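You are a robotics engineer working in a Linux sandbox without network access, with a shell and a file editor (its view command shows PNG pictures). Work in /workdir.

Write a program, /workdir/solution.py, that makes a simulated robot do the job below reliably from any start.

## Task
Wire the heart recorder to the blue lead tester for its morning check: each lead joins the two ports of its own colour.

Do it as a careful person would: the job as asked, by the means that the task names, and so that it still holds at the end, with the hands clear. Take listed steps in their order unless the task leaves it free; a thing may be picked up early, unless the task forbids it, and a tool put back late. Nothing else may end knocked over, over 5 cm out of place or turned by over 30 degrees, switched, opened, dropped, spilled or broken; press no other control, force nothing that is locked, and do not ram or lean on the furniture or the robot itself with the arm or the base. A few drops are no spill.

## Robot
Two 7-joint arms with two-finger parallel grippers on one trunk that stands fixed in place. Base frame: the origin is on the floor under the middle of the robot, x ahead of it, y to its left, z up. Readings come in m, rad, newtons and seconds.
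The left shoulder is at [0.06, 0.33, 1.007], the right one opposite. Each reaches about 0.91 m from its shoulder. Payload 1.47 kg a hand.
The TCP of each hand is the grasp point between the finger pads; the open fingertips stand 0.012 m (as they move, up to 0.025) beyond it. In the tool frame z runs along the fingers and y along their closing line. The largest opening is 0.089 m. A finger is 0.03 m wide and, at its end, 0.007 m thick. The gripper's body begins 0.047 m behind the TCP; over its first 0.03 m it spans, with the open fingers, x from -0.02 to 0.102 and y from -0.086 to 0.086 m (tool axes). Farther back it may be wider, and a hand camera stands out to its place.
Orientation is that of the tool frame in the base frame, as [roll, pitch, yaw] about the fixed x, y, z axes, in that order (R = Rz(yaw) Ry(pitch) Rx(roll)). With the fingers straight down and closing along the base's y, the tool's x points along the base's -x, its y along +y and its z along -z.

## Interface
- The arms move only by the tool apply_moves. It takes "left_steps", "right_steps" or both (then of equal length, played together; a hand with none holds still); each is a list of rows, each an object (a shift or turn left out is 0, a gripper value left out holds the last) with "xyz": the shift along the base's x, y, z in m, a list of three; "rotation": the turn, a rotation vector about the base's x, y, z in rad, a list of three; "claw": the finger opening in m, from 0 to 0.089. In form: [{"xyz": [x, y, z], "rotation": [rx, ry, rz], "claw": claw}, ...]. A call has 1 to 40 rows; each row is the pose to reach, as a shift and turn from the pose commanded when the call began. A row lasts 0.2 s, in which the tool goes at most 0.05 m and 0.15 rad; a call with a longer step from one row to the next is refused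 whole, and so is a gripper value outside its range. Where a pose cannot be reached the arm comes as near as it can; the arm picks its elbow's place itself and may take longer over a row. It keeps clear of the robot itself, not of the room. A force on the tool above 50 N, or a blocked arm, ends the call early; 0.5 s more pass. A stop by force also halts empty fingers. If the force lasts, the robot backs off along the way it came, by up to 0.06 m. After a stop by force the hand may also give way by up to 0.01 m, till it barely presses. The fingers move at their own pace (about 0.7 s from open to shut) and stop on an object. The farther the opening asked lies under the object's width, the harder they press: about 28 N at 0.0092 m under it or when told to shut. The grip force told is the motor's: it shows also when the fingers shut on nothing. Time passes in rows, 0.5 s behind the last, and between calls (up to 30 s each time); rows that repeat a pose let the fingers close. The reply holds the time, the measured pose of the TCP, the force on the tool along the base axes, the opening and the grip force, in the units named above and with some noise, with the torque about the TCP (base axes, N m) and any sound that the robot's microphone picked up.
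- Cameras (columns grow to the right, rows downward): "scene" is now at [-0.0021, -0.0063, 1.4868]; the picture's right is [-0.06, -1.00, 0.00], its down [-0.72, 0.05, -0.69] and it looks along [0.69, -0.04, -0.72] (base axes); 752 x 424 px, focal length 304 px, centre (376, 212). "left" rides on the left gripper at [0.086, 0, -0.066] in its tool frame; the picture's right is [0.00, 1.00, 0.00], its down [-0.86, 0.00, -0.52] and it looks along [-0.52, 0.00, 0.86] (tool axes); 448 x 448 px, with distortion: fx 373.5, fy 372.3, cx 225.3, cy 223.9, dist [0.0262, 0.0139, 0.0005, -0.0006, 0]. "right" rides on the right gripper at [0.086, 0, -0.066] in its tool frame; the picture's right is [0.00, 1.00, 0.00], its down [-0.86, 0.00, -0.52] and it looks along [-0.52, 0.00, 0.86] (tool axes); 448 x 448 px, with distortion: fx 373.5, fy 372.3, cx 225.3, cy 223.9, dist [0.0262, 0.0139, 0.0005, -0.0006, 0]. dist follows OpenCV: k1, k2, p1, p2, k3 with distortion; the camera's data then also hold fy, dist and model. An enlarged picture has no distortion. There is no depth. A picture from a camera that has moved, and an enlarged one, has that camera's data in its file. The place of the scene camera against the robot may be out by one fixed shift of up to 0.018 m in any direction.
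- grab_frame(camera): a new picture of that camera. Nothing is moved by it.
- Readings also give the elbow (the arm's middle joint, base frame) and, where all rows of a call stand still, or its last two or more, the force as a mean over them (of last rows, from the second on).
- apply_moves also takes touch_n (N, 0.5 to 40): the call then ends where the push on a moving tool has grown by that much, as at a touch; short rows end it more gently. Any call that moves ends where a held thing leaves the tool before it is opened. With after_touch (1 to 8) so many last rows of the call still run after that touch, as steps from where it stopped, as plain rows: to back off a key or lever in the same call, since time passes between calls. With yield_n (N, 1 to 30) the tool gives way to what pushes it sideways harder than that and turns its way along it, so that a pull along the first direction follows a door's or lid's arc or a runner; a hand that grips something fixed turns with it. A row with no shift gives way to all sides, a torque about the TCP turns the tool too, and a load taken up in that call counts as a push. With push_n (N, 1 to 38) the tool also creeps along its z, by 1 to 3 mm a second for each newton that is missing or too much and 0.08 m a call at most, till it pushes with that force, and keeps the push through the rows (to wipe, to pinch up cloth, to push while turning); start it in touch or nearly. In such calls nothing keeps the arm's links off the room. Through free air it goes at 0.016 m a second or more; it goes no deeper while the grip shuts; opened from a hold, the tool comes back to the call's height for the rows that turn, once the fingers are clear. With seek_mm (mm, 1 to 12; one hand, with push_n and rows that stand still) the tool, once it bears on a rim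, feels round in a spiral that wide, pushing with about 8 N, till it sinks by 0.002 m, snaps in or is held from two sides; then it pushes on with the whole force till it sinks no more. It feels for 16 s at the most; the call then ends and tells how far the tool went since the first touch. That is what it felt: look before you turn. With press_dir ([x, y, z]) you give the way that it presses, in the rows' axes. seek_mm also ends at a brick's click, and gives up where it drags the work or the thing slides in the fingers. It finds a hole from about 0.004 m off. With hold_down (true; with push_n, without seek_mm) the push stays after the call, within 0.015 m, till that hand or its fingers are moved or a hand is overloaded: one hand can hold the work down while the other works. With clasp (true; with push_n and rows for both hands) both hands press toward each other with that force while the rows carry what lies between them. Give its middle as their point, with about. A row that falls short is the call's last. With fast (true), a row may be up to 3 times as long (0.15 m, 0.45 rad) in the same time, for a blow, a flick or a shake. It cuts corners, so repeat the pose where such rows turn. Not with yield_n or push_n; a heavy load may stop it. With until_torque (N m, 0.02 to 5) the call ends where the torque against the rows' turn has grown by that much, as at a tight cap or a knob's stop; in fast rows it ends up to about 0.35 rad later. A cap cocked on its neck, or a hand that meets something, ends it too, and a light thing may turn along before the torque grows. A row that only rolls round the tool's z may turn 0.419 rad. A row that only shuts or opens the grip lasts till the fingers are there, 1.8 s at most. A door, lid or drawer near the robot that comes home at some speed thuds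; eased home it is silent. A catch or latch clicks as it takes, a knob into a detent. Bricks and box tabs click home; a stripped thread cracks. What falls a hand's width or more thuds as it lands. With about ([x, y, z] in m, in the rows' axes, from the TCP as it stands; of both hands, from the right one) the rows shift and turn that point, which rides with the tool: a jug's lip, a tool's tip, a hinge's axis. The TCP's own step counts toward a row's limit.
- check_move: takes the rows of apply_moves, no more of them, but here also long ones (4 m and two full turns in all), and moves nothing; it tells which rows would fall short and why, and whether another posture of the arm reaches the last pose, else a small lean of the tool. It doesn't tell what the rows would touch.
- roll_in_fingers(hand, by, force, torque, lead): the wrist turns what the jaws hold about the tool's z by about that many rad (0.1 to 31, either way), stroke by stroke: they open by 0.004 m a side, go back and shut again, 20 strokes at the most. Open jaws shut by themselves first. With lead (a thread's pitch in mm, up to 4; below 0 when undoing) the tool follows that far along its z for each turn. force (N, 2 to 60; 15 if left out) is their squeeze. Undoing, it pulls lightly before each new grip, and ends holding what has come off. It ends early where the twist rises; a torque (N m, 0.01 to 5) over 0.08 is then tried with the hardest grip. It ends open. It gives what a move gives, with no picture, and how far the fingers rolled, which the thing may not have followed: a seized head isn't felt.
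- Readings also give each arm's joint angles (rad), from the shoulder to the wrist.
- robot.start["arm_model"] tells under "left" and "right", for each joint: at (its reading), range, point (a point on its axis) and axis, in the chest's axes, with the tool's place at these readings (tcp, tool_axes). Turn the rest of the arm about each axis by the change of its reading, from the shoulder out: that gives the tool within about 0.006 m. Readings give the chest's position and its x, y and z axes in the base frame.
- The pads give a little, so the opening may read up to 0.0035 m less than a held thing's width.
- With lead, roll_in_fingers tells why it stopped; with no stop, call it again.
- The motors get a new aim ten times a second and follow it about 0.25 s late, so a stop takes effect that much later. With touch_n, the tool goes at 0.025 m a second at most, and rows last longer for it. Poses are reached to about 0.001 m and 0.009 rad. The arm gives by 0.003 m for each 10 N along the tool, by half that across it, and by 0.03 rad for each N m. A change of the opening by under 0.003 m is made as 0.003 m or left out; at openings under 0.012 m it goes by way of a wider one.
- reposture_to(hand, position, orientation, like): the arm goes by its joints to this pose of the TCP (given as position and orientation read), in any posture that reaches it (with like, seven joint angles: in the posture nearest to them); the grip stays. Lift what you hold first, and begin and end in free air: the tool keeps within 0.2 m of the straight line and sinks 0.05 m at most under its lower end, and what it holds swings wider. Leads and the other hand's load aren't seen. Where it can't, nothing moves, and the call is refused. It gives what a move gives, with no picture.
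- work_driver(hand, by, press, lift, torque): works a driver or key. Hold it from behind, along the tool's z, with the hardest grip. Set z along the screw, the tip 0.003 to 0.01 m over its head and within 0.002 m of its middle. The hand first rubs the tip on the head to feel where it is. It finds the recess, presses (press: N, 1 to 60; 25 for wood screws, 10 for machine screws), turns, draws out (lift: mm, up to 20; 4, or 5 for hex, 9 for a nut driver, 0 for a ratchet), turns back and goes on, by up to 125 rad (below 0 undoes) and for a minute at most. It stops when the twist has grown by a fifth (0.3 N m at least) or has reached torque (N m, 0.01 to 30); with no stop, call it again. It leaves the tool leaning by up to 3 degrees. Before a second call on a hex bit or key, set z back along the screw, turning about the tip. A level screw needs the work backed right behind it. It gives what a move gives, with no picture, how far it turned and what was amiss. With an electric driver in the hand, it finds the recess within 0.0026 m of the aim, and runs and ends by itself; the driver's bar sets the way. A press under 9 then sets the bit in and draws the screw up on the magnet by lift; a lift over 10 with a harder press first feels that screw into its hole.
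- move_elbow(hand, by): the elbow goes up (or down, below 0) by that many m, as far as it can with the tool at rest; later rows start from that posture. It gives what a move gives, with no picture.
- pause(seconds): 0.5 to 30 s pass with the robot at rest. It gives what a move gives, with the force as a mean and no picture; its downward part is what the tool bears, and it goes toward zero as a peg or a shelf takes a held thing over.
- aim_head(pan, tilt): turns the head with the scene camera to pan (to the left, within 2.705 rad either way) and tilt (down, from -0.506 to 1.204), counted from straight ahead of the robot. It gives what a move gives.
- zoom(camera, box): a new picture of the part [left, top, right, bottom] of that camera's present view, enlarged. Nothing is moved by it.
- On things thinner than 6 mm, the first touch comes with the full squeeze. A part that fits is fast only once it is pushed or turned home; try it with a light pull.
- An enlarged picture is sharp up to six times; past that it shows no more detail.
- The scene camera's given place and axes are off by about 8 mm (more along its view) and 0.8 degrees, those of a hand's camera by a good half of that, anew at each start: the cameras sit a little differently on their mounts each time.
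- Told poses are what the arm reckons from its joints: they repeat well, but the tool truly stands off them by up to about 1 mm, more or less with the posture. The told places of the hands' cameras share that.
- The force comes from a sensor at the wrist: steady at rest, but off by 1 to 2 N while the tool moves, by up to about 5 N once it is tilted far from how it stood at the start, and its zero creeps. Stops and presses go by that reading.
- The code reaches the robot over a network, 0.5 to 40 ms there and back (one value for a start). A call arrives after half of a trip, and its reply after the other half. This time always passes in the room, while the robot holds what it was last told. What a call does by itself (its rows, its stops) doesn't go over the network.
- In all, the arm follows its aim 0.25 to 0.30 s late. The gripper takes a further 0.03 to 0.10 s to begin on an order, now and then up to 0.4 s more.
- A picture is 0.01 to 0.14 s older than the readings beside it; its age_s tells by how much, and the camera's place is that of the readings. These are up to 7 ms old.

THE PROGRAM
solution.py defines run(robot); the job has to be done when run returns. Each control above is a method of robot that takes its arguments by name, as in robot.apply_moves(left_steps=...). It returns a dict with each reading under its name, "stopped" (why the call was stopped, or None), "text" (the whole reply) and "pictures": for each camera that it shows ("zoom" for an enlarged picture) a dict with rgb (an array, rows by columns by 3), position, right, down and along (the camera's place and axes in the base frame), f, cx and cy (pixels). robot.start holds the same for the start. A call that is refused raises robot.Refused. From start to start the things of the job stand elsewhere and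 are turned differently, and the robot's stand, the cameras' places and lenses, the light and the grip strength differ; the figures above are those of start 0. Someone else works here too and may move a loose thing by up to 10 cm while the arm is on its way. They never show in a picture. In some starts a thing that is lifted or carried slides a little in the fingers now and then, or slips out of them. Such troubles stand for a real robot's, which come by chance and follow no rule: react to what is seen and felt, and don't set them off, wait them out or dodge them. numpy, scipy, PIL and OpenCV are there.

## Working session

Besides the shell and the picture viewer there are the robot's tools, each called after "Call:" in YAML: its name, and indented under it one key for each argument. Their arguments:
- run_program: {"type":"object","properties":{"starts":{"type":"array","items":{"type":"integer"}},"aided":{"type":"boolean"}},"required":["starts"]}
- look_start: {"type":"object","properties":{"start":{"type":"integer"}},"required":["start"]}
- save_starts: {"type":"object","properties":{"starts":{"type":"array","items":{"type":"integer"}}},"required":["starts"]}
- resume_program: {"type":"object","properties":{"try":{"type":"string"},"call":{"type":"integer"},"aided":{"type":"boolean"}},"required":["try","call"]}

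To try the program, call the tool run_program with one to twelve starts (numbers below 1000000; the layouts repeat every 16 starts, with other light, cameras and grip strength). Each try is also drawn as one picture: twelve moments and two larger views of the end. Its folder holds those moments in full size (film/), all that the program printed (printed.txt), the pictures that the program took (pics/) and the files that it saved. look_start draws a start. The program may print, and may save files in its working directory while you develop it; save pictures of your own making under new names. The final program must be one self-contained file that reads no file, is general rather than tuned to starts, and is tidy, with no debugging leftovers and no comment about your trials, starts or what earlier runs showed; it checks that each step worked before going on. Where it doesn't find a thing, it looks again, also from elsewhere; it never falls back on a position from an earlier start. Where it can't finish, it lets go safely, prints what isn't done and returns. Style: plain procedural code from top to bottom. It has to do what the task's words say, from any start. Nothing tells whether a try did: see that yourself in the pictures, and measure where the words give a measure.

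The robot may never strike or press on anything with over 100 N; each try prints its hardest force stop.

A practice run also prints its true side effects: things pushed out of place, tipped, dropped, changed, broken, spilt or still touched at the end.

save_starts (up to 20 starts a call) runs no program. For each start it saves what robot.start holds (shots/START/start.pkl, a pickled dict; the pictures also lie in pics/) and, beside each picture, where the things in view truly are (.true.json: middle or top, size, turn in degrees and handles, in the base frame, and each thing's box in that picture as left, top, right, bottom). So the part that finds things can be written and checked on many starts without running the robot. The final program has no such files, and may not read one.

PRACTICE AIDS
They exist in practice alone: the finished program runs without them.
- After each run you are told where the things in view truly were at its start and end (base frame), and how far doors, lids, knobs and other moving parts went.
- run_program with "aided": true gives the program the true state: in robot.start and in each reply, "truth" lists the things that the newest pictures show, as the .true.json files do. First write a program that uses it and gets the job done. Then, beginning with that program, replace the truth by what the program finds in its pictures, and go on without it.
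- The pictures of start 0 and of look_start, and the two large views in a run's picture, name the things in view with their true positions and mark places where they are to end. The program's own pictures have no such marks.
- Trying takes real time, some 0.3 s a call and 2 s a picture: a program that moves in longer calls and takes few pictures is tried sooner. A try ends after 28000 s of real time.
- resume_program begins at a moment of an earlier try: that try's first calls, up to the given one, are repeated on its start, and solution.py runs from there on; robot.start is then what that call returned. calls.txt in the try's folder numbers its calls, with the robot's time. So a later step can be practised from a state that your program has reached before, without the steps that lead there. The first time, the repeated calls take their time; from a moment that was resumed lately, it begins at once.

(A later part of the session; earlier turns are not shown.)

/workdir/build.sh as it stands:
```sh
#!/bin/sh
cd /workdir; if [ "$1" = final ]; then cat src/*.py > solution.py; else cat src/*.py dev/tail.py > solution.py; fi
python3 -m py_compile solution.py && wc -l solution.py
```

View /workdir/dev/a.png

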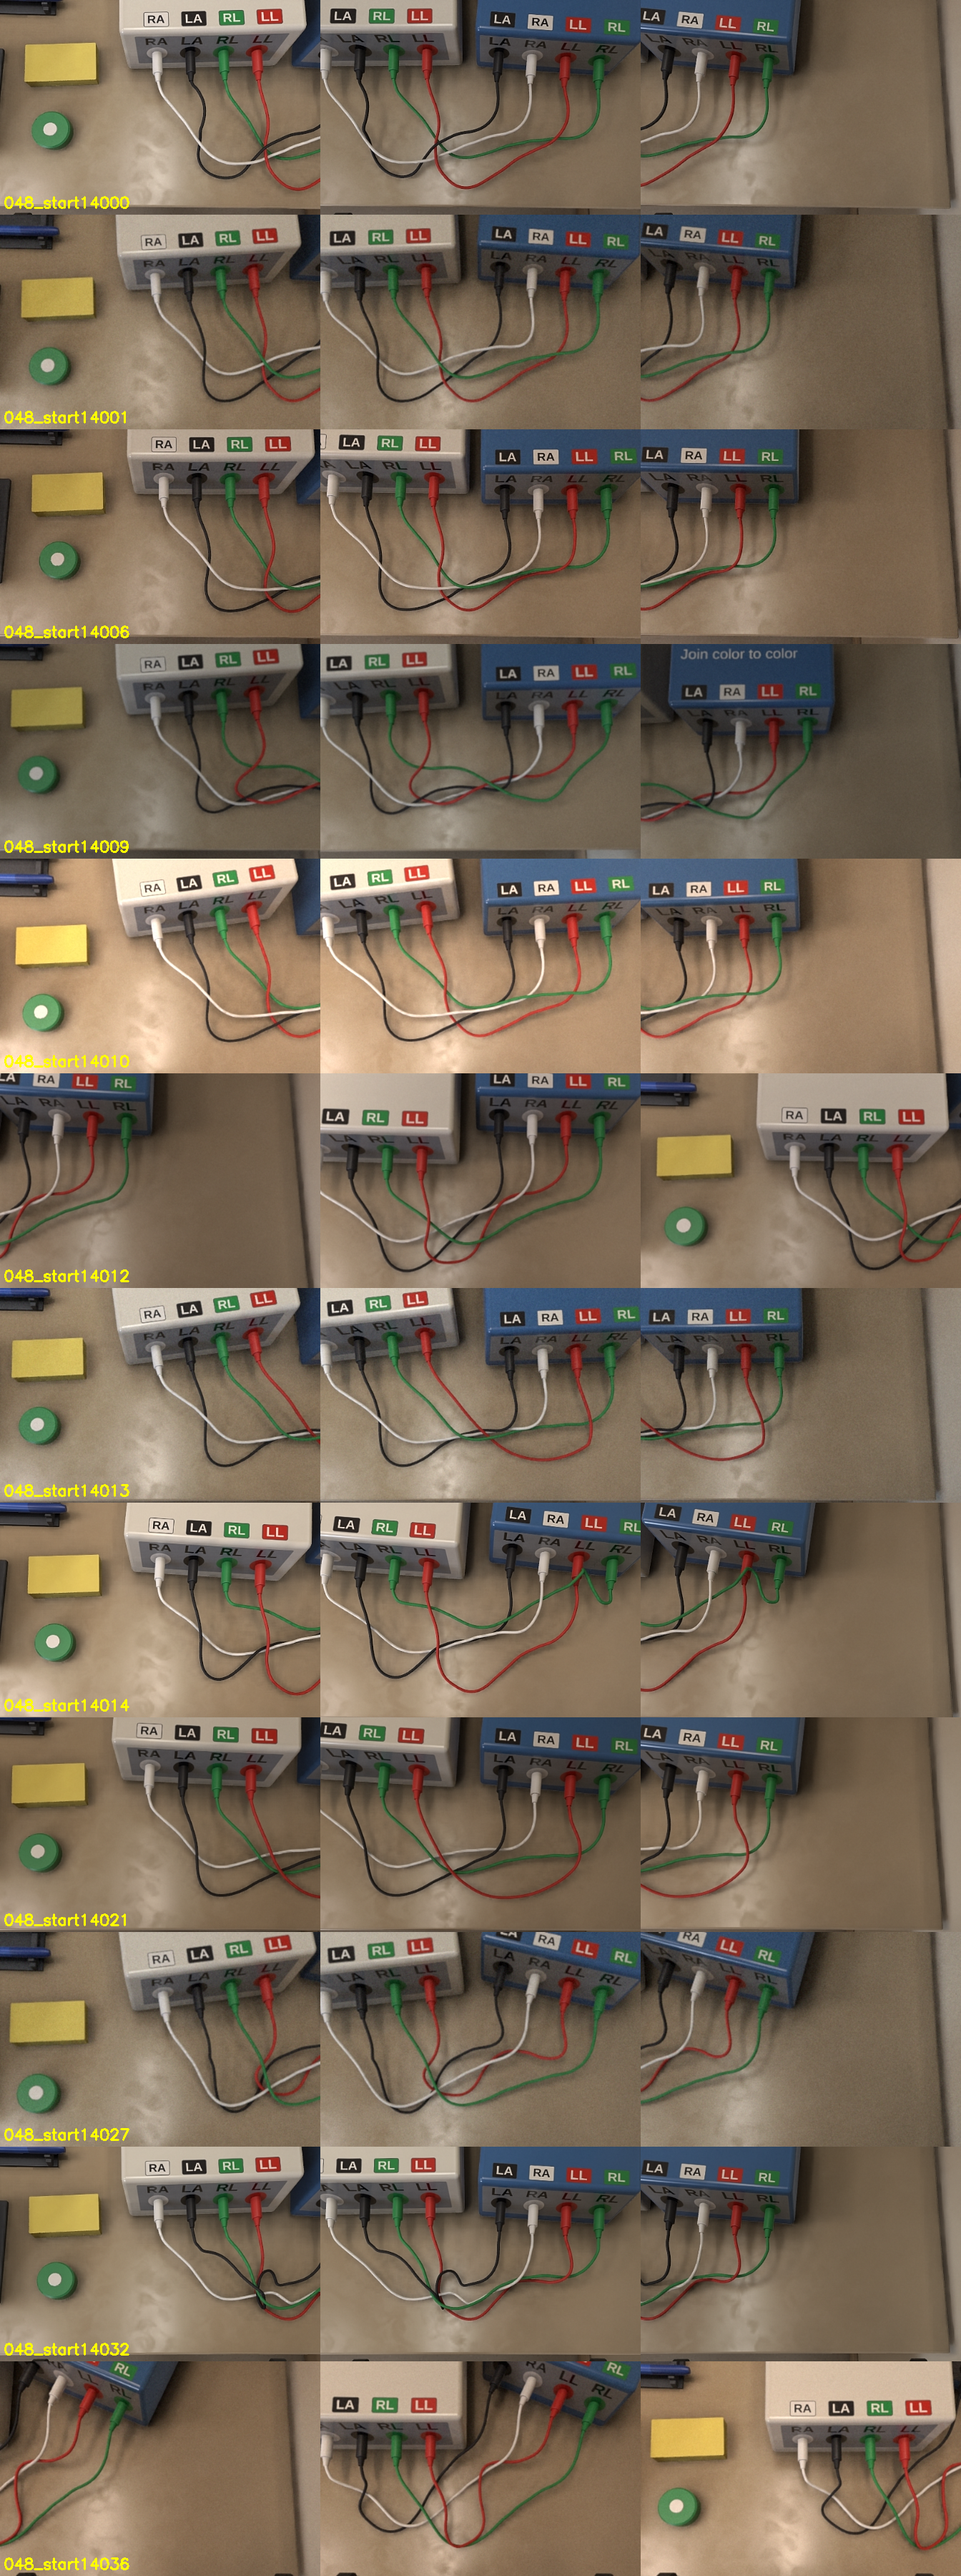

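```bash
cd /workdir; ./build.sh final; cp solution.py final_v2.py; sed -n 1,440p solution.py
```

```text
1453 solution.py
"""Wire the heart recorder to the lead tester: each lead joins the two ports of its own colour.

The right hand does the work. It leans back so that its camera looks straight down on the plug
that it holds. Lengths are in m, forces in N and angles in rad; `job` is a dict with the robot,
its last reply and what has been found so far.
"""
import itertools

import cv2
import numpy as np
from scipy.ndimage import median_filter
from scipy.optimize import least_squares
from scipy.spatial.transform import Rotation

UP = np.array([0.0, 0.0, 1.0])
COLOURS = ("red", "green", "black", "white")
# What tells each colour from its surroundings, as weights on the logarithms of red, green and blue.
TINTS = np.array([[2.5, -2.5, 0], [-2.5, 2.5, 0], [-1.2, -1.2, -1.2], [1.2, 1.2, 1.2]], np.float32).T

# The bench and the two devices. The bench's height is only where the search begins; it is measured.
USUAL_BENCH = 0.74
RECORDER_SIZE = np.array([0.24, 0.21, 0.085])
TESTER_SIZE = np.array([0.14, 0.186, 0.085])
PORT_HEIGHT = 0.042
PORT_PITCH = 0.042
DISC_RADIUS = 0.013

# A plug, measured along its axis from the middle of its body.
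PLUG_RADIUS = 0.006
PLUG_WIDTHS = (0.0110, 0.0137)
PIN_TIP = 0.028
# Patches that its colour fills and leaves bare from above: rear, front, right and left edge in mm.
PLUG_FILLS = ((-14, 14, 2, 6), (-14, 14, -6, -2), (9, 14, -5, 5), (-14, -9, -5, 5), (-30, -14, -2, 2))
PLUG_LEAVES = ((-14, 14, 6, 10), (-14, 14, -10, -6), (14, 20, 2.5, 7), (14, 20, -7, -2.5),
               (-22, -14, 4, 8), (-22, -14, -8, -4), (29, 35, -3, 3))

# The cable: a lead's longest span, the span that leaves it slack, and the patches for a stretch of it.
CABLE_RADIUS = 0.002
LEAD_LENGTH = 0.45
SLACK_SPAN = 0.33
CABLE_FILLS = ((-14, 0, -1.2, 1.2), (0, 14, -1.2, 1.2))
CABLE_LEAVES = ((-14, 14, 3.5, 6.5), (-14, 14, -6.5, -3.5))
# A cable that hangs higher over the bench than this would pass behind the pads and catch in the fingers' links.
HIGHEST_PINCH = 0.033

# The push on a plug, one that doesn't shove the light tester along, and the twist under which a tight pin still goes in.
PUSH = 11.5
LIGHT_PUSH = 8.5
TWIST = np.radians(18)
# How far the pin may go on once it is held by its port, and how far aside, before the device must have given way.
MOST_DEPTH = 0.011
MOST_DRIFT = 0.0045
# How far the hand may roll about the pin with its camera still above the device.
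MOST_ROLL = np.radians(48)
# A pull on a lead that shows it is tight, well under what would drag a device.
TAUT = 5

# The hand. It leans more or less than usual only to reach what lies close to a device.
LEAN = np.radians(40)
LOW_LEAN = np.radians(60)
STEEP_LEAN = np.radians(10)
WIDE_OPEN = 0.089
EMPTY_GAP = 0.001
WRIST_BACK = 0.28
# How far the arm may pass its right bound for a moment, still well short of the wall.
OVERSHOOT = 0.045
# Heights of the TCP over the bench that clear the devices, going straight and swinging, and its height over a grasp.
SAFE_HEIGHT = 0.13
SWING_HEIGHT = 0.19
HOVER = 0.105
# Turns of the hand against what it takes: those that hold a plug squarely, and all of them.
SQUARE_TWISTS = np.radians(np.arange(-24, 25, 8))
TWISTS = np.radians(np.arange(-40, 41, 8))
# The fingers' lowest corner in tool axes, how far that is below the TCP, and how far a held plug's middle is ahead of each.
FINGER_CORNER = np.array([-0.015, 0, 0.0249])
FINGER_DROP = 0.0287
PINCH_BACK = 0.0066
BODY_AHEAD = 0.011
FINGERTIP = np.array([0.0150, 0, 0.0239])
# The force that grows on a blocked hand for each m that it is told to go: ahead, to the left and up.
STIFFNESS = np.array([[2400, 400, -800], [200, 1100, -100], [-700, -200, 1400]])
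# Its cross-sections: place along the tool's z, lowest x and half of the width with shut fingers.
HAND_SECTIONS = np.array([(-0.125, -0.057, 0.053), (-0.086, -0.057, 0.053), (-0.080, -0.020, 0.053), (-0.043, -0.020, 0.053),
                          (-0.035, -0.016, 0.031), (-0.021, -0.016, 0.018), (0.014, -0.016, 0.014), (0.025, -0.016, 0.007)])
# The underside of its camera's bracket.
BRACKET = np.array(list(itertools.product(np.linspace(0.025, 0.102, 6), (-0.03, 0, 0.03), [-0.047])))

# Where the hand looks down from, counted from the bench between the two rows of ports.
NEAR_STATIONS = ((-0.21, 0.17, 0.25), (-0.21, -0.02, 0.25), (-0.21, -0.21, 0.25))
FAR_STATIONS = ((-0.27, 0.08, 0.22), (-0.27, -0.12, 0.22), (-0.15, 0.30, 0.25), (-0.12, 0.08, 0.22), (-0.12, -0.12, 0.22),
                (-0.15, -0.28, 0.25))


# ---------------------------------------------------------------- moving the arm

def level_axes(heading):
    """Columns: ahead along the heading, to its left, up."""
    return Rotation.from_euler("z", heading).as_matrix()


def leaning(heading, lean=LEAN):
    """Tool axes with the fingers pointing down and ahead, and the camera above their tips."""
    sin, cos = np.sin(lean), np.cos(lean)
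    return level_axes(heading) @ np.array([[cos, 0, sin], [0, -1, 0], [sin, 0, -cos]])


def tool_pose(job):
    reply = job["reply"]
    return np.array(reply["right_position"]), Rotation.from_euler("xyz", reply["right_orientation"]).as_matrix()


def hand_heading(job):
    tool = tool_pose(job)[1]
    return np.arctan2(tool[0, 1], -tool[1, 1])


def felt_force(job):
    return np.array(job["reply"].get("right_mean force", job["reply"]["right_force"]))


def hand_points(opening):
    """Points all through the lower part of the hand, in tool axes."""
    z = np.linspace(HAND_SECTIONS[0, 0], HAND_SECTIONS[-1, 0], 26)[:, None, None]
    lowest, half_width = (np.interp(z, HAND_SECTIONS[:, 0], HAND_SECTIONS[:, column]) for column in (1, 2))
    x = np.linspace(0, 1, 5)[:, None] * (0.016 - lowest) + lowest
    y = np.linspace(-1, 1, 13) * (half_width + opening / 2)
    return np.vstack([np.stack(np.broadcast_arrays(x, y, z), -1).reshape(-1, 3), BRACKET])


def joint_angles(job):
    return np.array(job["reply"]["right_joint angles"])


def arm_places(job, joints):
    """TCP, tool axes and elbow at these joint angles, and how far the elbow and its housing stay from their right bound."""
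    model = job["robot"].start["arm_model"]["right"]
    turns = Rotation.from_rotvec(np.array(model["axis"]) * (joints - model["at"])[:, None]).as_matrix()
    axes, origin = np.array(job["reply"]["chest axes"]).T, np.array(job["reply"]["chest position"])
    for number, (point, turn) in enumerate(zip(np.array(model["point"]), turns)):
        if number == 3:
            elbow = origin + axes @ point
            room = elbow[1] - max(0.06, 0.125 * axes[1] @ model["axis"][3]) - job["right bound"]
        origin = origin + axes @ (point - turn @ point)
        axes = axes @ turn
    return origin + axes @ model["tcp"], axes @ np.array(model["tool_axes"]).T, elbow, room


def pose_error(job, joints, position, axes):
    tcp, tool, _, _ = arm_places(job, joints)
    return np.r_[position - tcp, Rotation.from_matrix(axes @ tool.T).as_rotvec()]


def wrist_room(job, position, axes):
    return (position - WRIST_BACK * axes[:, 2])[1] - 0.06 - job["right bound"]


def best_posture(job, position, axes):
    """Joint angles for a pose, with the elbow tucked in and the forearm untwisted; None if out of reach.

    The second joint keeps its sign, so that the elbow never swings out on the way between two such postures.
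    """
    def misfit(joints):
        tcp, tool, elbow, room = arm_places(job, joints)
        return np.r_[1000 * (tcp - position), 300 * Rotation.from_matrix(tool @ axes.T).as_rotvec(),
                     60 * min(0, room), 60 * max(0, elbow[1] + 0.16),
                     2 * (joints[1] * np.sin(joints[2]) + 0.2), 1.5 * joints[4], 10 * max(0, abs(joints[6]) - 2.7)]

    if wrist_room(job, position, axes) < 0:
        return None
    low, high = np.array(job["robot"].start["arm_model"]["right"]["range"]).T
    bearing = np.arctan2(position[1] + 0.33, position[0] - 0.06)
    twist = (bearing - np.arctan2(axes[1, 0], axes[0, 0]) + np.pi) % (2 * np.pi) - np.pi
    low[1], low[3], low[4], high[4] = 0.1, 0.8, -1.3, 1.3
    seed = np.clip([bearing + 0.8, 0.5, -0.8, 2.0, 0, 0.3, twist], low + 0.05, high - 0.05)
    fit = least_squares(misfit, seed, bounds=(low + 0.02, high - 0.02), xtol=1e-4, ftol=1e-4, max_nfev=80)
    return fit.x if np.linalg.norm(fit.fun[:6]) < 1 and fit.cost < 6 and arm_places(job, fit.x)[3] > -OVERSHOOT else None


def follow(job, joints, position, axes):
    """Joint angles after a straight move to a pose, which turns the joints as little as it can.

    None if the arm would near the wall or a joint would whirl.
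    """
    least = min(-OVERSHOOT, arm_places(job, joints)[3] - 0.002)
    for remaining in range(12, 0, -1):
        error = pose_error(job, joints, position, axes)
        slopes = np.array([error - pose_error(job, joints + change, position, axes) for change in 1e-4 * np.eye(7)]).T / 1e-4
        turns = np.linalg.pinv(slopes) @ error / remaining
        joints = joints + turns
        if arm_places(job, joints)[3] < least or np.abs(turns).max() > 0.3:
            return None
    return joints if wrist_room(job, position, axes) > -OVERSHOOT else None


def off_wall(job, position, axes):
    """This place, or one a little to its left, that a straight move takes the hand to with the arm clear of the wall; or None."""
    places = (position + [0, left, 0] for left in (0, 0.04, 0.08, 0.12))
    return next((place for place in places if follow(job, joint_angles(job), place, axes) is not None), None)


def in_reach(job, position, heading, lean=LEAN):
    return best_posture(job, position, leaning(heading, lean)) is not None


def can_sink_to(job, position, heading, lean=LEAN):
    """Whether the hand can hover over a leaning pose and sink to it."""
    axes = leaning(heading, lean)
    joints = best_posture(job, position + HOVER * UP, axes)
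    return joints is not None and in_reach(job, position, heading, lean) and follow(job, joints, position, axes) is not None


def play(job, rows, **options):
    """Move the right hand through these rows. Tells if nothing stopped it.

    It listens for a plug that snaps home, and for the other end of the lead in hand popping loose.
    """
    job["reply"] = job["robot"].apply_moves(right_steps=rows, **options)
    job["snapped"] |= "snap" in job["reply"]["text"]
    for panel in job["panels"] if "heard: pop" in job["reply"]["text"] else []:
        if job["lead"] in panel["plugged"]:
            panel["plugged"][job["lead"]] = False
    return not job["reply"]["stopped"]


def nudge(job, shift, turn=(0, 0, 0), step=0.03, rest=0, claw=None, **options):
    """Shift and turn the tool along a straight line, in rows no longer than `step`."""
    count = int(np.clip(np.ceil(max(np.linalg.norm(shift) / step, np.linalg.norm(turn) / 0.12)), 1, 40 - rest))
    rows = []
    for part in np.minimum(np.arange(1, count + rest + 1) / count, 1):
        rows.append({"xyz": (part * np.array(shift)).tolist(), "rotation": (part * np.array(turn)).tolist()})
        if claw is not None:
            rows[-1]["claw"] = min(float(claw), WIDE_OPEN)
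    return play(job, rows, **options)


def glide(job, position, axes, **options):
    """Go straight to a nearby pose. Tells if nothing stopped the hand."""
    here, tool = tool_pose(job)
    return nudge(job, position - here, Rotation.from_matrix(axes @ tool.T).as_rotvec(), **options)


def set_claw(job, opening):
    nudge(job, (0, 0, 0), claw=opening)


def swing(job, position, axes, joints):
    """Go to a pose in free air by the joints. Tells if it went."""
    try:
        job["reply"] = job["robot"].reposture_to(
            hand="right", position=position.tolist(), like=joints.tolist(),
            orientation=Rotation.from_matrix(axes).as_euler("xyz").tolist())
    except job["robot"].Refused:
        return False
    return not job["reply"]["stopped"]


def swing_way(job, joints):
    """The places of the arm along a swing to these joint angles."""
    return [arm_places(job, angles) for angles in np.linspace(joint_angles(job), joints, 9)]


def tuck_elbow(job, position, axes):
    """Bring the arm back to its best posture, in swings so small that the TCP hardly leaves its place."""
    def misfit(joints, near):
        tcp, _, _, room = arm_places(job, joints)
        return np.r_[1000 * (tcp - position), 30 * min(0, room), joints - near]

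    best = best_posture(job, position, axes)
    if best is None or np.abs(best - joint_angles(job)).max() < 0.15:
        return
    stray = max(np.linalg.norm(tcp - position) for tcp, _, _, _ in swing_way(job, best))
    for near in np.linspace(joint_angles(job), best, int(np.sqrt(stray / 0.02)) + 2)[1:-1]:
        joints = least_squares(misfit, near, args=(near,)).x
        swing(job, position, arm_places(job, joints)[1], joints)
    swing(job, position, axes, best)


def waypoints(job, position, heading, length, lean=LEAN):
    """Evenly spaced leaning poses from here to there, the last of them included."""
    here, start = tool_pose(job)[0], hand_heading(job)
    count = int(np.ceil(max(np.linalg.norm(position - here), 0.2 * abs(heading - start), 0.001) / length))
    return [(here + part * (position - here), leaning(start + part * (heading - start), lean))
            for part in np.arange(1, count + 1) / count]


def tow(job, position, axes, slack):
    """Go straight to a nearby pose slowly, giving way at once if a lead pulls tight or snags. Tells if it got there."""
    before = tool_pose(job)[0]
    arrived = glide(job, position, axes, touch_n=TAUT)
    job["pull"] = felt_force(job) - slack
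    if arrived and np.linalg.norm(job["pull"]) < TAUT + 2:
        tuck_elbow(job, position, axes)
        return True
    back = before - tool_pose(job)[0]
    nudge(job, back * min(1, 0.02 / (np.linalg.norm(back) + 1e-6)), touch_n=TAUT)
    return False


def haul(job, position, heading):
    """Tow what is held to a leaning pose, going round where the arm would near the wall. Tells if it got there."""
    slack = felt_force(job)
    for _ in range(12):
        (goal, axes), *rest = waypoints(job, position, heading, 0.1)
        place = off_wall(job, goal, axes)
        if place is None or not tow(job, place, axes, slack):
            return False
        if not rest and np.allclose(place, position):
            return True
    return False


def rise(job):
    """Go up to where the hand can swing freely. Tells if no lead held it down."""
    slack, here = felt_force(job), tool_pose(job)[0]
    top = np.r_[here[:2], job["bench"] + SWING_HEIGHT]
    for goal, axes in waypoints(job, top, hand_heading(job), 0.1) if here[2] < top[2] - 0.005 else []:
        place = off_wall(job, goal, axes)
        if not tow(job, goal if place is None else place, axes, slack):
            return False
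    return True


def hop(job, position, axes):
    """Swing the free hand to a pose. Where it would sag down to the devices, swing higher up and come straight down. Tells if it went."""
    joints = best_posture(job, position, axes)
    if joints is None:
        return False
    if min((tcp + hand_points(WIDE_OPEN) @ tool.T)[:, 2].min() for tcp, tool, _, _ in swing_way(job, joints)) > job["bench"] + 0.095:
        return swing(job, position, axes, joints)
    high = np.r_[position[:2], max(position[2], job["bench"] + SWING_HEIGHT)]
    joints = follow(job, joints, high, axes)
    return joints is not None and rise(job) and swing(job, high, axes, joints) and glide(job, position, axes, touch_n=4)


def travel(job, position, heading, lean=LEAN):
    """Go to a leaning pose with a free hand, in hops that keep near the straight line. Tells if it got there."""
    went = in_reach(job, position, heading, lean)
    for pose in waypoints(job, position, heading, 0.2, lean) if went else []:
        went = hop(job, *pose)
        if not went and job["reply"]["stopped"]:
            break
    return went


def ready_arms(job):
    """Park the left arm. Turn the right shoulder over into its working posture, far from the wall on the right."""
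    shift = np.array([0.33, 0.38, 1.12]) - job["reply"]["left_position"]
    count = int(np.linalg.norm(shift) / 0.04) + 1
    job["reply"] = job["robot"].apply_moves(
        left_steps=[{"xyz": (shift * row / count).tolist()} for row in range(1, count + 1)])
    pose = np.array([0.50, 0.08, 1.02]), leaning(0)
    joints = best_posture(job, *pose)
    if joint_angles(job)[1] < 0:
        swing(job, *pose, np.r_[joints[0] - np.pi, -joints[1], joints[2] + np.pi, joints[3:]])
    swing(job, *pose, joints)


# ---------------------------------------------------------------- the hand's camera

def view_from(picture):
    """A picture as logarithms of its colours, with its camera's data."""
    return {"log": np.log(picture["rgb"].astype(np.float32) + 6), "position": np.array(picture["position"]),
            "axes": np.array([picture["right"], picture["down"], picture["along"]]).T,
            "focal": np.array([picture["f"], picture.get("fy", picture["f"])]),
            "centre": np.array([picture["cx"], picture["cy"]]) - 0.5, "dist": picture.get("dist", np.zeros(5))}


def take_view(job):
    return view_from(job["robot"].grab_frame(camera="right")["pictures"]["right"])


def project(mount, view, points):
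    """Pixels of points. `mount` is how the camera sits off its told place: a shift and a turn in its axes."""
    turn = Rotation.from_rotvec(mount[3:]).as_matrix()
    local = (points - view["position"] - view["axes"] @ mount[:3]) @ (view["axes"] @ turn)
    x, y = np.moveaxis(local[..., :2] / np.maximum(local[..., 2:], 1e-3), -1, 0)
    k1, k2, p1, p2, _ = view["dist"]
    square = np.minimum(x * x + y * y, 2)
    gain = 1 + square * (k1 + k2 * square) + 2 * (p1 * y + p2 * x)
    return np.stack([x * gain + p2 * square, y * gain + p1 * square], -1) * view["focal"] + view["centre"]


def colours_at(job, view, points):
    """Log colours seen at a 2-D array of points; NaN outside the picture."""
    pixels = project(job["mount"], view, points).astype(np.float32)
    return cv2.remap(view["log"], pixels, None, cv2.INTER_LINEAR, borderValue=(np.nan,) * 3)


def grid(origin, first, second):
    """The points origin + first[i] + second[j]."""
    return origin + first[:, None] + second[None, :]


def steps(direction, reach, step):
    """Evenly spaced shifts along a direction, to either side of zero."""
    count = round(reach / step)
    return np.outer(np.arange(-count, count + 1) * step, direction)


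def outline_scores(job, view, centres, outline, margin):
    """For each place of a grid and each colour, up to 1: how well a patch of that colour has this outline.

    The outline is a list of points from its centre, each with the direction out of the patch.
    """
    total = np.zeros(centres.shape[:2] + (len(COLOURS),), np.float32)
    for point, outward in outline:
        inner, outer = (colours_at(job, view, centres + point + way * margin * outward) for way in (-1, 1))
        total += np.tanh(np.nan_to_num(inner - outer) @ TINTS)
    return total / len(outline)


def fit_outline(job, view, centre, plane, reach, outline, colour):
    """Slide an outline in a plane onto a patch of that colour. Gives its centre and its score."""
    for reach, step, margin in ((reach, 0.001, 0.0018), (0.002, 0.00025, 0.001)):
        centres = grid(centre, steps(plane[0], reach, step), steps(plane[1], reach, step))
        scores = outline_scores(job, view, centres, outline, margin)[..., COLOURS.index(colour)]
        if scores.max() < 0.05:
            return centre, 0
        near = np.linalg.norm(centres - centres.reshape(-1, 3)[scores.argmax()], axis=-1) < 2 * margin
        weights = np.maximum(scores - 0.85 * scores.max(), 0) * near
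        centre = np.tensordot(weights, centres, 2) / weights.sum()
    return centre, scores.max()


def fingertip_sighting(job, view):
    """Where the tips of the shut fingers are, and the pixel at which they show."""
    position, tool = tool_pose(job)
    right, down, _ = view["axes"].T
    outline = [(side * 0.0065 * right + back * down, side * right) for side in (-1, 1) for back in (0.002, 0.003, 0.004)]
    outline += [(side * across * right, -down) for side in (-1, 1) for across in (0.003, 0.004, 0.005)]
    seen, _ = fit_outline(job, view, position + tool @ FINGERTIP, (right, down), 0.016, outline, "black")
    return view, position + tool @ FINGERTIP, project(job["mount"], view, seen)


# ---------------------------------------------------------------- finding the ports

def disc_outline(heading, count):
    angles = (np.arange(count) + 0.5) * 2 * np.pi / count
    spokes = [level_axes(heading) @ [0, np.cos(angle), np.sin(angle)] for angle in angles]
    return [(DISC_RADIUS * spoke, spoke) for spoke in spokes]
```

```bash
cd /workdir; ls runs | tail -14; ls runs/048_start14036 | head -20; cut -c1-200 runs/048_start14036/printed.txt | head -150
```

```text
047_start13023
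047_start7007
048_start14000
048_start14001
048_start14006
048_start14009
048_start14010
048_start14012
048_start14013
048_start14014
048_start14021
048_start14027
048_start14032
048_start14036
calls.txt
film
film.png
job.pkl
log.txt
pics
printed.txt
solution.py
Done: each lead joins the two ports of its colour.
```

```bash
cd /workdir; sed -n 440,830p solution.py
```

```text
    return [(DISC_RADIUS * spoke, spoke) for spoke in spokes]


def port_place(panel, colour):
    return panel["middle"] + level_axes(panel["heading"])[:, 1] * (1.5 - panel["order"].index(colour)) * PORT_PITCH


def outward(job, panel):
    """The way from the other device to this one: 1 to the left, -1 to the right."""
    return 1 if panel is job["panels"][0] else -1


def search_panels(job, views, middle, reach, headings, orders):
    """Rows of four discs, in one of these orders of colours, around a place: the best first."""
    found = []
    for heading in headings:
        ahead, left, _ = level_axes(heading).T
        centres = grid(middle, steps(ahead, reach[0], 0.0015), steps(-left, reach[1] + 1.5 * PORT_PITCH, PORT_PITCH / 14))
        scores = np.max([outline_scores(job, view, centres, disc_outline(heading, 8), 0.003) for view in views], axis=0)
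        width = scores.shape[1] - 3 * 14
        for order in orders:
            rows = np.mean([scores[:, 14 * slot:14 * slot + width, COLOURS.index(colour)]
                            for slot, colour in enumerate(order)], axis=0)
            for _ in range(2):
                i, j = np.unravel_index(rows.argmax(), rows.shape)
                found.append({"score": rows[i, j], "middle": centres[i, j + 21], "heading": heading, "order": order})
                rows[:, max(0, j - 50):j + 50] = -1
    return sorted(found, key=lambda panel: -panel["score"])


def disc_sightings(job, view, panel):
    """The pixel of each of the panel's discs that shows clearly, by its colour."""
    plane = (UP, level_axes(panel["heading"])[:, 1])
    outline = disc_outline(panel["heading"], 32)
    fits = {colour: fit_outline(job, view, port_place(panel, colour), plane, 0.009, outline, colour) for colour in COLOURS}
    return {colour: project(job["mount"], view, centre) for colour, (centre, score) in fits.items() if score > 0.3}


def moved_panel(panel, change):
    return dict(panel, middle=panel["middle"] + [change[0], change[1], 0], heading=panel["heading"] + change[2])


def calibrate(job, views, fingertips):
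    """Fit the camera's mount, the ports' height and both panels to all that the views show."""
    discs = [(view, number, colour, pixel) for view in views for number, panel in enumerate(job["panels"])
             for colour, pixel in disc_sightings(job, view, panel).items()]

    def misfit(unknown):
        mount, rise = unknown[:6], unknown[6] * UP
        panels = [moved_panel(panel, change) for panel, change in zip(job["panels"], unknown[7:].reshape(-1, 3))]
        errors = [project(mount, view, port_place(panels[number], colour) + rise) - pixel
                  for view, number, colour, pixel in discs]
        errors += [3 * (project(mount, view, place) - pixel) for view, place, pixel in fingertips]
        return np.concatenate(errors + [mount[:3] / 0.004, mount[3:] / 0.008])

    unknown = least_squares(misfit, np.r_[job["mount"], np.zeros(7)], loss="soft_l1", x_scale=0.001).x
    job["mount"] = unknown[:6]
    job["bench"] += unknown[6]
    for panel, change in zip(job["panels"], unknown[7:].reshape(-1, 3)):
        panel.update(moved_panel(panel, change))
        panel["middle"][2] += unknown[6]


def refit_panel(job, views, panel, colour=None):
    """Follow a small shift of the panel, minding one port above all. Tells the colours of the discs seen."""
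    discs = [(view, name, pixel) for view in views for name, pixel in disc_sightings(job, view, panel).items()]

    def misfit(change):
        errors = [(project(job["mount"], view, port_place(moved_panel(panel, change), name)) - pixel)
                  * (5 if name == colour else 0.5) for view, name, pixel in discs]
        return np.concatenate(errors + [change / [0.02, 0.02, 0.02]])

    panel.update(moved_panel(panel, least_squares(misfit, np.zeros(3), loss="soft_l1", x_scale=0.001).x))
    return [name for _, name, _ in discs]


def track_panel(job, views, panel):
    """Search around the panel's last place, and follow it if it has been moved. Tells if it had."""
    headings = panel["heading"] + np.radians(np.arange(-20, 21, 5))
    best = search_panels(job, views, panel["middle"], (0.11, 0.11), headings, [panel["order"]])[0]
    same = search_panels(job, views, panel["middle"], (0.003, 0.003), [panel["heading"]], [panel["order"]])[0]
    if best["score"] < max(0.45, same["score"] + 0.12):
        return False
    panel.update(best)
    refit_panel(job, views, panel)
    return True


def blueness(job, view, panel):
    """How blue the device's rim is above its ports."""
    rim = grid(panel["middle"] + 0.040 * UP, steps(UP, 0.003, 0.001), steps(level_axes(panel["heading"])[:, 1], 0.08, 0.002))
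    return np.nanmedian(colours_at(job, view, rim) @ [-1, 0, 1])


def find_panels(job):
    """Look over the bench for both rows of ports, look at each from near and calibrate. Tells if both were found.

    The rows are read a second time with the calibrated camera, which tells a white disc from a pale corner.
    """
    headings, orders = np.radians(np.arange(-32, 33, 4)), list(itertools.permutations(COLOURS))
    views, panels, fingertips = [], [], []
    for stations in (((0.51, 0.01), (0.51, -0.13), (0.51, -0.27)), ((0.58, -0.27), (0.58, -0.06), (0.58, 0.15)),
                     ((0.44, 0.15), (0.44, -0.06), (0.44, -0.27))):
        views += [take_view(job) for x, y in stations if travel(job, np.array([x, y, job["bench"] + 0.25]), 0)]
        if views:
            found = search_panels(job, views, np.array([0.72, -0.1, job["bench"] + PORT_HEIGHT]), (0.15, 0.4), headings, orders)
            panels = [found[0], next(panel for panel in found if abs(panel["middle"][1] - found[0]["middle"][1]) > 0.16)]
            if panels[1]["score"] > 0.55:
                break
    else:
        return False
    job["panels"] = sorted(panels, key=lambda panel: -panel["middle"][1])
    job["right bound"] = min(job["right bound"], job["panels"][1]["middle"][1] - 1.5 * PORT_PITCH - 0.13)
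    set_claw(job, 0)
    for panel in job["panels"]:
        for shift in ((-0.14, 0, 0.10), (-0.17, 0, 0.15), (-0.14, 0.05, 0.15)):
            if travel(job, panel["middle"] + level_axes(panel["heading"]) @ shift, panel["heading"]):
                break
        views.append(take_view(job))
        fingertips.append(fingertip_sighting(job, views[-1]))
    near = list(zip(views[-2:], job["panels"]))
    for least in (0.5, 0.6):
        for view, panel in near:
            panel.update(search_panels(job, [view], panel["middle"], (0.11, 0.11), headings, orders)[0], plugged={})
        if min(panel["score"] for panel in job["panels"]) < least:
            return False
        calibrate(job, views, fingertips)
    (_, recorder), (_, tester) = sorted(near, key=lambda pair: blueness(job, *pair))
    recorder.update(name="recorder", size=RECORDER_SIZE, push=PUSH)
    tester.update(name="tester", size=TESTER_SIZE, push=LIGHT_PUSH)
    return True


# ---------------------------------------------------------------- finding the plugs

def device_box(panel):
    """An origin, level axes and the two corners of the device in them."""
    low = np.array([0, -panel["size"][1] / 2, -PORT_HEIGHT])
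    return panel["middle"], level_axes(panel["heading"]), low, low + panel["size"]


def obstacles(job):
    """The boxes of the devices and of the plugs in their ports."""
    return [device_box(panel) for panel in job["panels"]] + [
        (port_place(panel, colour), level_axes(panel["heading"]), np.array([-0.05, -0.007, -0.007]), np.array([0, 0.007, 0.007]))
        for panel in job["panels"] for colour in panel["plugged"]]


def lead_shares(colours, bare, step):
    """How much of each lead's colour a map shows, against the bench's own colour at the bare places around."""
    weights = np.where(bare, 1, 1e-4).astype(np.float32)[..., None].repeat(3, -1)
    around = cv2.GaussianBlur(colours * weights, None, 0.012 / step) / cv2.GaussianBlur(weights, None, 0.012 / step)
    coarse = cv2.resize(np.where(bare[..., None], colours, around), None, fx=step / 0.003, fy=step / 0.003, interpolation=cv2.INTER_AREA)
    ground = cv2.resize(cv2.medianBlur((coarse * 45).astype(np.uint8), 17) / np.float32(45), bare.shape[::-1])
    red, green, blue = np.moveaxis(colours - ground, -1, 0)
    plain = np.clip(1.4 - 3 * np.abs(red - green), 0, 1)
    shares = [(red - green - 0.1) / 0.5, (green - red - 0.1) / 0.5,
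              plain * np.minimum((-blue - 0.03) / 0.12, (0.8 * blue - red - 0.15) / 0.2),
              plain * np.minimum((blue + 0.08) / 0.12, (1.1 * blue - red - 0.02) / 0.15)]
    return np.clip(np.stack(shares, -1), 0, 1).astype(np.float32)


def bench_map(job, view, middle, reach, step):
    """The bench from above, at the height of a lying plug: how much of each lead's colour it shows where."""
    origin = np.r_[middle[:2], job["bench"] + PLUG_RADIUS]
    points = grid(origin, steps([1, 0, 0], reach[0], step), steps([0, 1, 0], reach[1], step))
    colours = colours_at(job, view, points)
    pixels = project(job["mount"], view, points)
    behind_fingers = (pixels[..., 1] > 280) & (np.abs(pixels[..., 0] - view["centre"][0]) > 120)
    hidden = (behind_fingers | np.isnan(colours[..., 0])).astype(np.uint8)
    for place, axes, low, high in obstacles(job):
        corners = place + np.array(list(itertools.product(*zip(low, high)))) @ axes.T
        outline = cv2.convexHull(project(job["mount"], view, corners).astype(np.int32))
        shape = cv2.fillConvexPoly(np.zeros(view["log"].shape[:2], np.uint8), outline, 1)
        hidden |= cv2.remap(shape, pixels.astype(np.float32), None, cv2.INTER_NEAREST)
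    seen = hidden == 0
    seen[[0, -1]] = seen[:, [0, -1]] = False
    shares = lead_shares(np.nan_to_num(colours), seen, step)
    covered = cv2.dilate(shares[..., :3].max(-1), np.ones((round(0.007 / step),) * 2)) > 0.5
    shares = lead_shares(np.nan_to_num(colours), seen & ~covered, step) * seen[..., None]
    return {"view": view, "points": points, "step": step, "seen": seen, "shares": shares,
            "clutter": np.where(seen[..., None], shares, np.float32(0.2))}


def colours_on(bench, points):
    """How much of each lead's colour lies at a 2-D array of points; what wasn't seen counts a little."""
    cells = ((points - bench["points"][0, 0])[..., 1::-1] / bench["step"]).astype(np.float32)
    return cv2.remap(bench["clutter"], cells, None, cv2.INTER_LINEAR, borderValue=(0.2,) * len(COLOURS))


def clutter_at(bench, points, own=None):
    return colours_on(bench, points)[..., [colour != own for colour in COLOURS]].max(-1)


def patch_masks(patches, heading, step):
    """A mask for each of these patches about a point of a map, turned to a heading."""
    ahead, left, _ = level_axes(heading).T
    points = grid(0, steps([1, 0, 0], 0.036, step), steps([0, 1, 0], 0.036, step))
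    along, across = points @ ahead, points @ left
    rear, front, right, left = np.array(patches).T[..., None, None] / 1000
    depth = np.minimum.reduce([along - rear, front - along, across - right, left - across])
    inside = np.clip(depth / step + 0.5, 0, 1).astype(np.float32)
    return inside / inside.sum((1, 2), keepdims=True)


def find_shapes(bench, colours, fills, leaves, count):
    """Things on a map of the bench that fill some patches and leave others bare: colour, middle, heading and a score up to 1."""
    headings = np.radians(np.arange(-180, 180, 5))
    parts = [(patch_masks(fills, heading, bench["step"]), patch_masks(leaves, heading, bench["step"])) for heading in headings]
    found = []
    for colour in colours:
        share = bench["shares"][..., COLOURS.index(colour)]
        fits = np.array([cv2.filter2D(share, -1, filled.mean(0) - bare.mean(0)) for filled, bare in parts])
        for _ in range(count):
            turn, i, j = np.unravel_index(fits.argmax(), fits.shape)
            if fits.max() < 0.15:
                break
            distance = np.linalg.norm(bench["points"] - bench["points"][i, j], axis=-1)
            turns = (turn + np.arange(-3, 4)) % len(headings)
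            weights = np.maximum(fits[turns][:, distance < 0.004] / fits.max() - 0.8, 0)
            weights /= weights.sum()
            patch = cv2.getRectSubPix(share, parts[0][0].shape[1:], (float(j), float(i)))
            filled, bare = (np.tensordot(masks, patch, 2) for masks in parts[turn])
            found.append({"colour": colour, "middle": weights.sum(0) @ bench["points"][distance < 0.004],
                          "heading": headings[turn] + weights.sum(1) @ np.radians(np.arange(-15, 16, 5)),
                          "score": (filled.min() - bare.max()) / (0.3 + 0.7 * filled.max()), "bench": bench})
            if not bench["seen"][distance < 0.019].all():
                found[-1]["score"] /= 2
            fits[:, distance < 0.02] = 0
    return [thing for thing in found if thing["score"] > 0.1]


def find_plugs(bench, colours):
    """The plugs on a map of the bench, each with the middle of its body and the heading of its pin."""
    return [dict(plug, radius=PLUG_RADIUS, span=0) for plug in find_shapes(bench, colours, PLUG_FILLS, PLUG_LEAVES, 6)]


def find_stretches(bench, colour):
    """The clear, straight stretches of a lead's cable on a map."""
    return [stretch for stretch in find_shapes(bench, [colour], CABLE_FILLS, CABLE_LEAVES, 20) if stretch["score"] > 0.45]


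def trace_cable(bench, plug):
    """Follow a plug's cable over a map, straight across crossings: its points and headings, by their span from the plug."""
    point, heading = plug["middle"] - 0.02 * level_axes(plug["heading"])[:, 0], plug["heading"]
    turns, trace, gaps = np.radians(np.arange(-36, 37, 3)), {}, 0
    for span in np.arange(0.025, 0.18, 0.005):
        ways = -np.array([level_axes(heading + turn)[:, 0] for turn in turns])
        shares = colours_on(bench, point + ways[:, None] * np.linspace(0.003, 0.015, 7)[:, None])[..., COLOURS.index(plug["colour"])]
        best = np.argmax(shares.mean(1) - 0.25 * np.abs(turns))
        gaps = gaps + 1 if shares[best].mean() < 0.22 else 0
        if gaps > 3:
            break
        point, heading = point + 0.005 * ways[best], heading + turns[best]
        trace[span] = point, heading
    return trace


def on_sight_line(bench, points, height):
    """Where the lines of sight of a map's picture through these points come to a height."""
    eye = bench["view"]["position"]
    return eye + (points - eye) * (eye[2] - height) / (eye[2] - points[..., 2:])


def place_stretch(job, benches, stretch):
    """Where a stretch of cable really is, lying or in the air: the place on its line of sight that all maps agree on best."""
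    heights = np.arange(CABLE_RADIUS, 0.07, 0.002)
    line = stretch["middle"] + steps(level_axes(stretch["heading"])[:, 0], 0.006, 0.002)
    points = on_sight_line(stretch["bench"], line, job["bench"] + heights[:, None, None])
    shares = np.mean([colours_on(bench, on_sight_line(bench, points, job["bench"] + PLUG_RADIUS)) for bench in benches], axis=(0, 2))
    return points[np.argmax(shares[:, COLOURS.index(stretch["colour"])] - 2 * heights)].mean(0)


def stretches_behind(job, benches, bench, plug):
    """The clear stretches of this plug's cable on one of the maps that the fingers can pinch, each heading for the plug.

    One that can't be traced from the plug counts as far from it, and as heading away from the lead's root.
    Just in front of that root there is nothing to gain.
    """
    trace, stretches = trace_cable(bench, plug), []
    for stretch in find_stretches(bench, plug["colour"]):
        middle = place_stretch(job, benches, stretch)
        away = middle - lead_root(job, plug["colour"])
        span, heading = 0.17 + np.linalg.norm(middle - plug["middle"]) / 2, np.arctan2(away[1], away[0])
        for traced, (point, way) in trace.items():
            if np.linalg.norm(point - stretch["middle"]) < 0.005 and abs(np.cos(way - stretch["heading"])) > 0.8:
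                span, heading = traced, way
        if ((span in trace or np.linalg.norm(away[:2] + [0.06, 0]) > 0.05) and span < 0.27
                and middle[0] > job["edge"] + 0.008 and middle[2] < job["bench"] + HIGHEST_PINCH):
            heading = stretch["heading"] + np.pi * (np.cos(heading - stretch["heading"]) < 0)
            stretches.append(dict(stretch, middle=middle, heading=heading, radius=CABLE_RADIUS, span=span))
    return stretches


def sits_in_port(job, views, panel, colour):
    """Whether the plug of this colour stands out of its port. Where these views don't show it, look from nearer."""
    port, axes = port_place(panel, colour), level_axes(panel["heading"])
    ahead, left, _ = axes.T
    outline = [(side * PLUG_RADIUS * left - back * ahead, side * left) for side in (-1, 1) for back in (0.012, 0.017, 0.022, 0.027)]
    centres = grid(port, steps(ahead, 0.004, 0.002), steps(left, 0.006, 0.001))
    nearer = (take_view(job) for aside in (0, 0.06, -0.06) if travel(job, port + axes @ [-0.10, aside, 0.14], panel["heading"]))
    return any(outline_scores(job, view, centres, outline, 0.002)[..., COLOURS.index(colour)].max() > 0.55
               for view in itertools.chain(views, nearer))


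def front_edge(job, benches):
    """How far ahead the bench begins: the first change of colour that runs right across, coming from the devices."""
    points = grid(np.r_[between_panels(job)[:2] - [0.2, 0], job["bench"]], steps([-1, 0, 0], 0.1, 0.002), steps([0, 1, 0], 0.2, 0.004))
    rows = np.ma.median(np.ma.masked_invalid(np.hstack([colours_at(job, bench["view"], points) for bench in benches])), axis=1)
    rows = median_filter(rows.filled(0), (15, 1), mode="nearest")[rows.count(axis=1) > 0]
    changes = np.linalg.norm(rows[5:] - rows[:-5], axis=1)
    return points[4 + np.argmax(changes > 0.45 * changes.max()), 0, 0]


def between_panels(job):
    return np.mean([panel["middle"] for panel in job["panels"]], axis=0)


def survey(job, stations):
    """Look down on the bench in front of the devices, from each station. Follows the devices and gives a map for each picture."""
    set_claw(job, WIDE_OPEN)
    middle = np.r_[between_panels(job)[:2], job["bench"]]
    places = sorted((middle + station for station in stations), key=lambda place: np.linalg.norm(place - tool_pose(job)[0]))
    views = [take_view(job) for place in places if any(travel(job, place + shift, 0) for shift in ([0, 0, 0], [0.02, 0.04, 0]))]
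    for panel in job["panels"] if views else []:
        track_panel(job, views, panel)
    return [bench_map(job, view, view["position"] + [0.08, 0, 0], (0.16, 0.24), 0.0015) for view in views]


def open_panels(job, colour):
    return [panel for panel in job["panels"] if colour not in panel["plugged"]]


def pointed_at(plug):
    """How far to the left a plug points."""
    return plug["middle"][1] + 0.15 * np.sin(plug["heading"])


def panel_for(job, plug):
    """The device for this end of a lead, of those that still lack its colour: the one that it points to more than the other end."""
    ends = [pointed_at(end) for end in job["plugs"] if end["colour"] == plug["colour"] and end["score"] > 0.35]
    divide = np.mean(ends) if len(ends) == 2 else between_panels(job)[1]
    return open_panels(job, plug["colour"])[0 if pointed_at(plug) > divide else -1]


def lead_root(job, colour):
    """The port that holds this lead, or else the place between the devices."""
    return next((port_place(panel, colour) for panel in job["panels"] if colour in panel["plugged"]), between_panels(job))


def loose_plugs(job, benches):
    """The likeliest plugs on these maps, no more of a colour than it has open ports.

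    Far to the side, among the other things on the bench, only a clear one counts.
    """
    colours = [colour for colour in COLOURS if open_panels(job, colour)]
    plugs = []
    for plug in sorted((plug for bench in benches for plug in find_plugs(bench, colours)), key=lambda plug: -plug["score"]):
        alike = [other for other in plugs if other["colour"] == plug["colour"]]
        least = 0.2 if abs(plug["middle"] - between_panels(job))[1] < 0.34 else 0.45
        if (plug["score"] > least and len(alike) < len(open_panels(job, plug["colour"]))
                and np.linalg.norm(plug["middle"] - lead_root(job, plug["colour"])) < LEAD_LENGTH
                and all(np.linalg.norm(other["middle"] - plug["middle"]) > 0.025 for other in alike)):
            plugs.append(plug)
    return plugs


def look_closely(job, plug):
    """Find a plug again from just above it, trying several sides against glare. None if it isn't there."""
    heading = np.clip(plug["heading"], -np.pi / 2, np.pi / 2)
    best = {"score": 0.25}
    for shift in ((-0.035, 0, 0.125), (0.02, 0, 0.125), (-0.035, 0.06, 0.135), (-0.035, -0.06, 0.135)):
        if not travel(job, plug["middle"] + level_axes(heading) @ shift, heading):
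            continue
        bench = bench_map(job, take_view(job), plug["middle"], (0.09, 0.09), 0.001)
        best = max([best] + find_plugs(bench, [plug["colour"]]), key=lambda found: found["score"])
        if best["score"] > 0.45:
            break
    return best if "middle" in best else None


# ---------------------------------------------------------------- taking a plug up and laying it down

def distance_to(box, points):
    """How far these points stay from a box, coming from above."""
    place, axes, low, high = box
    local = (points - place) @ axes
    return np.linalg.norm(np.maximum(np.maximum(low - local, 0) * [1, 1, 0], local - high), axis=1).min()


def clearance(job, points):
```

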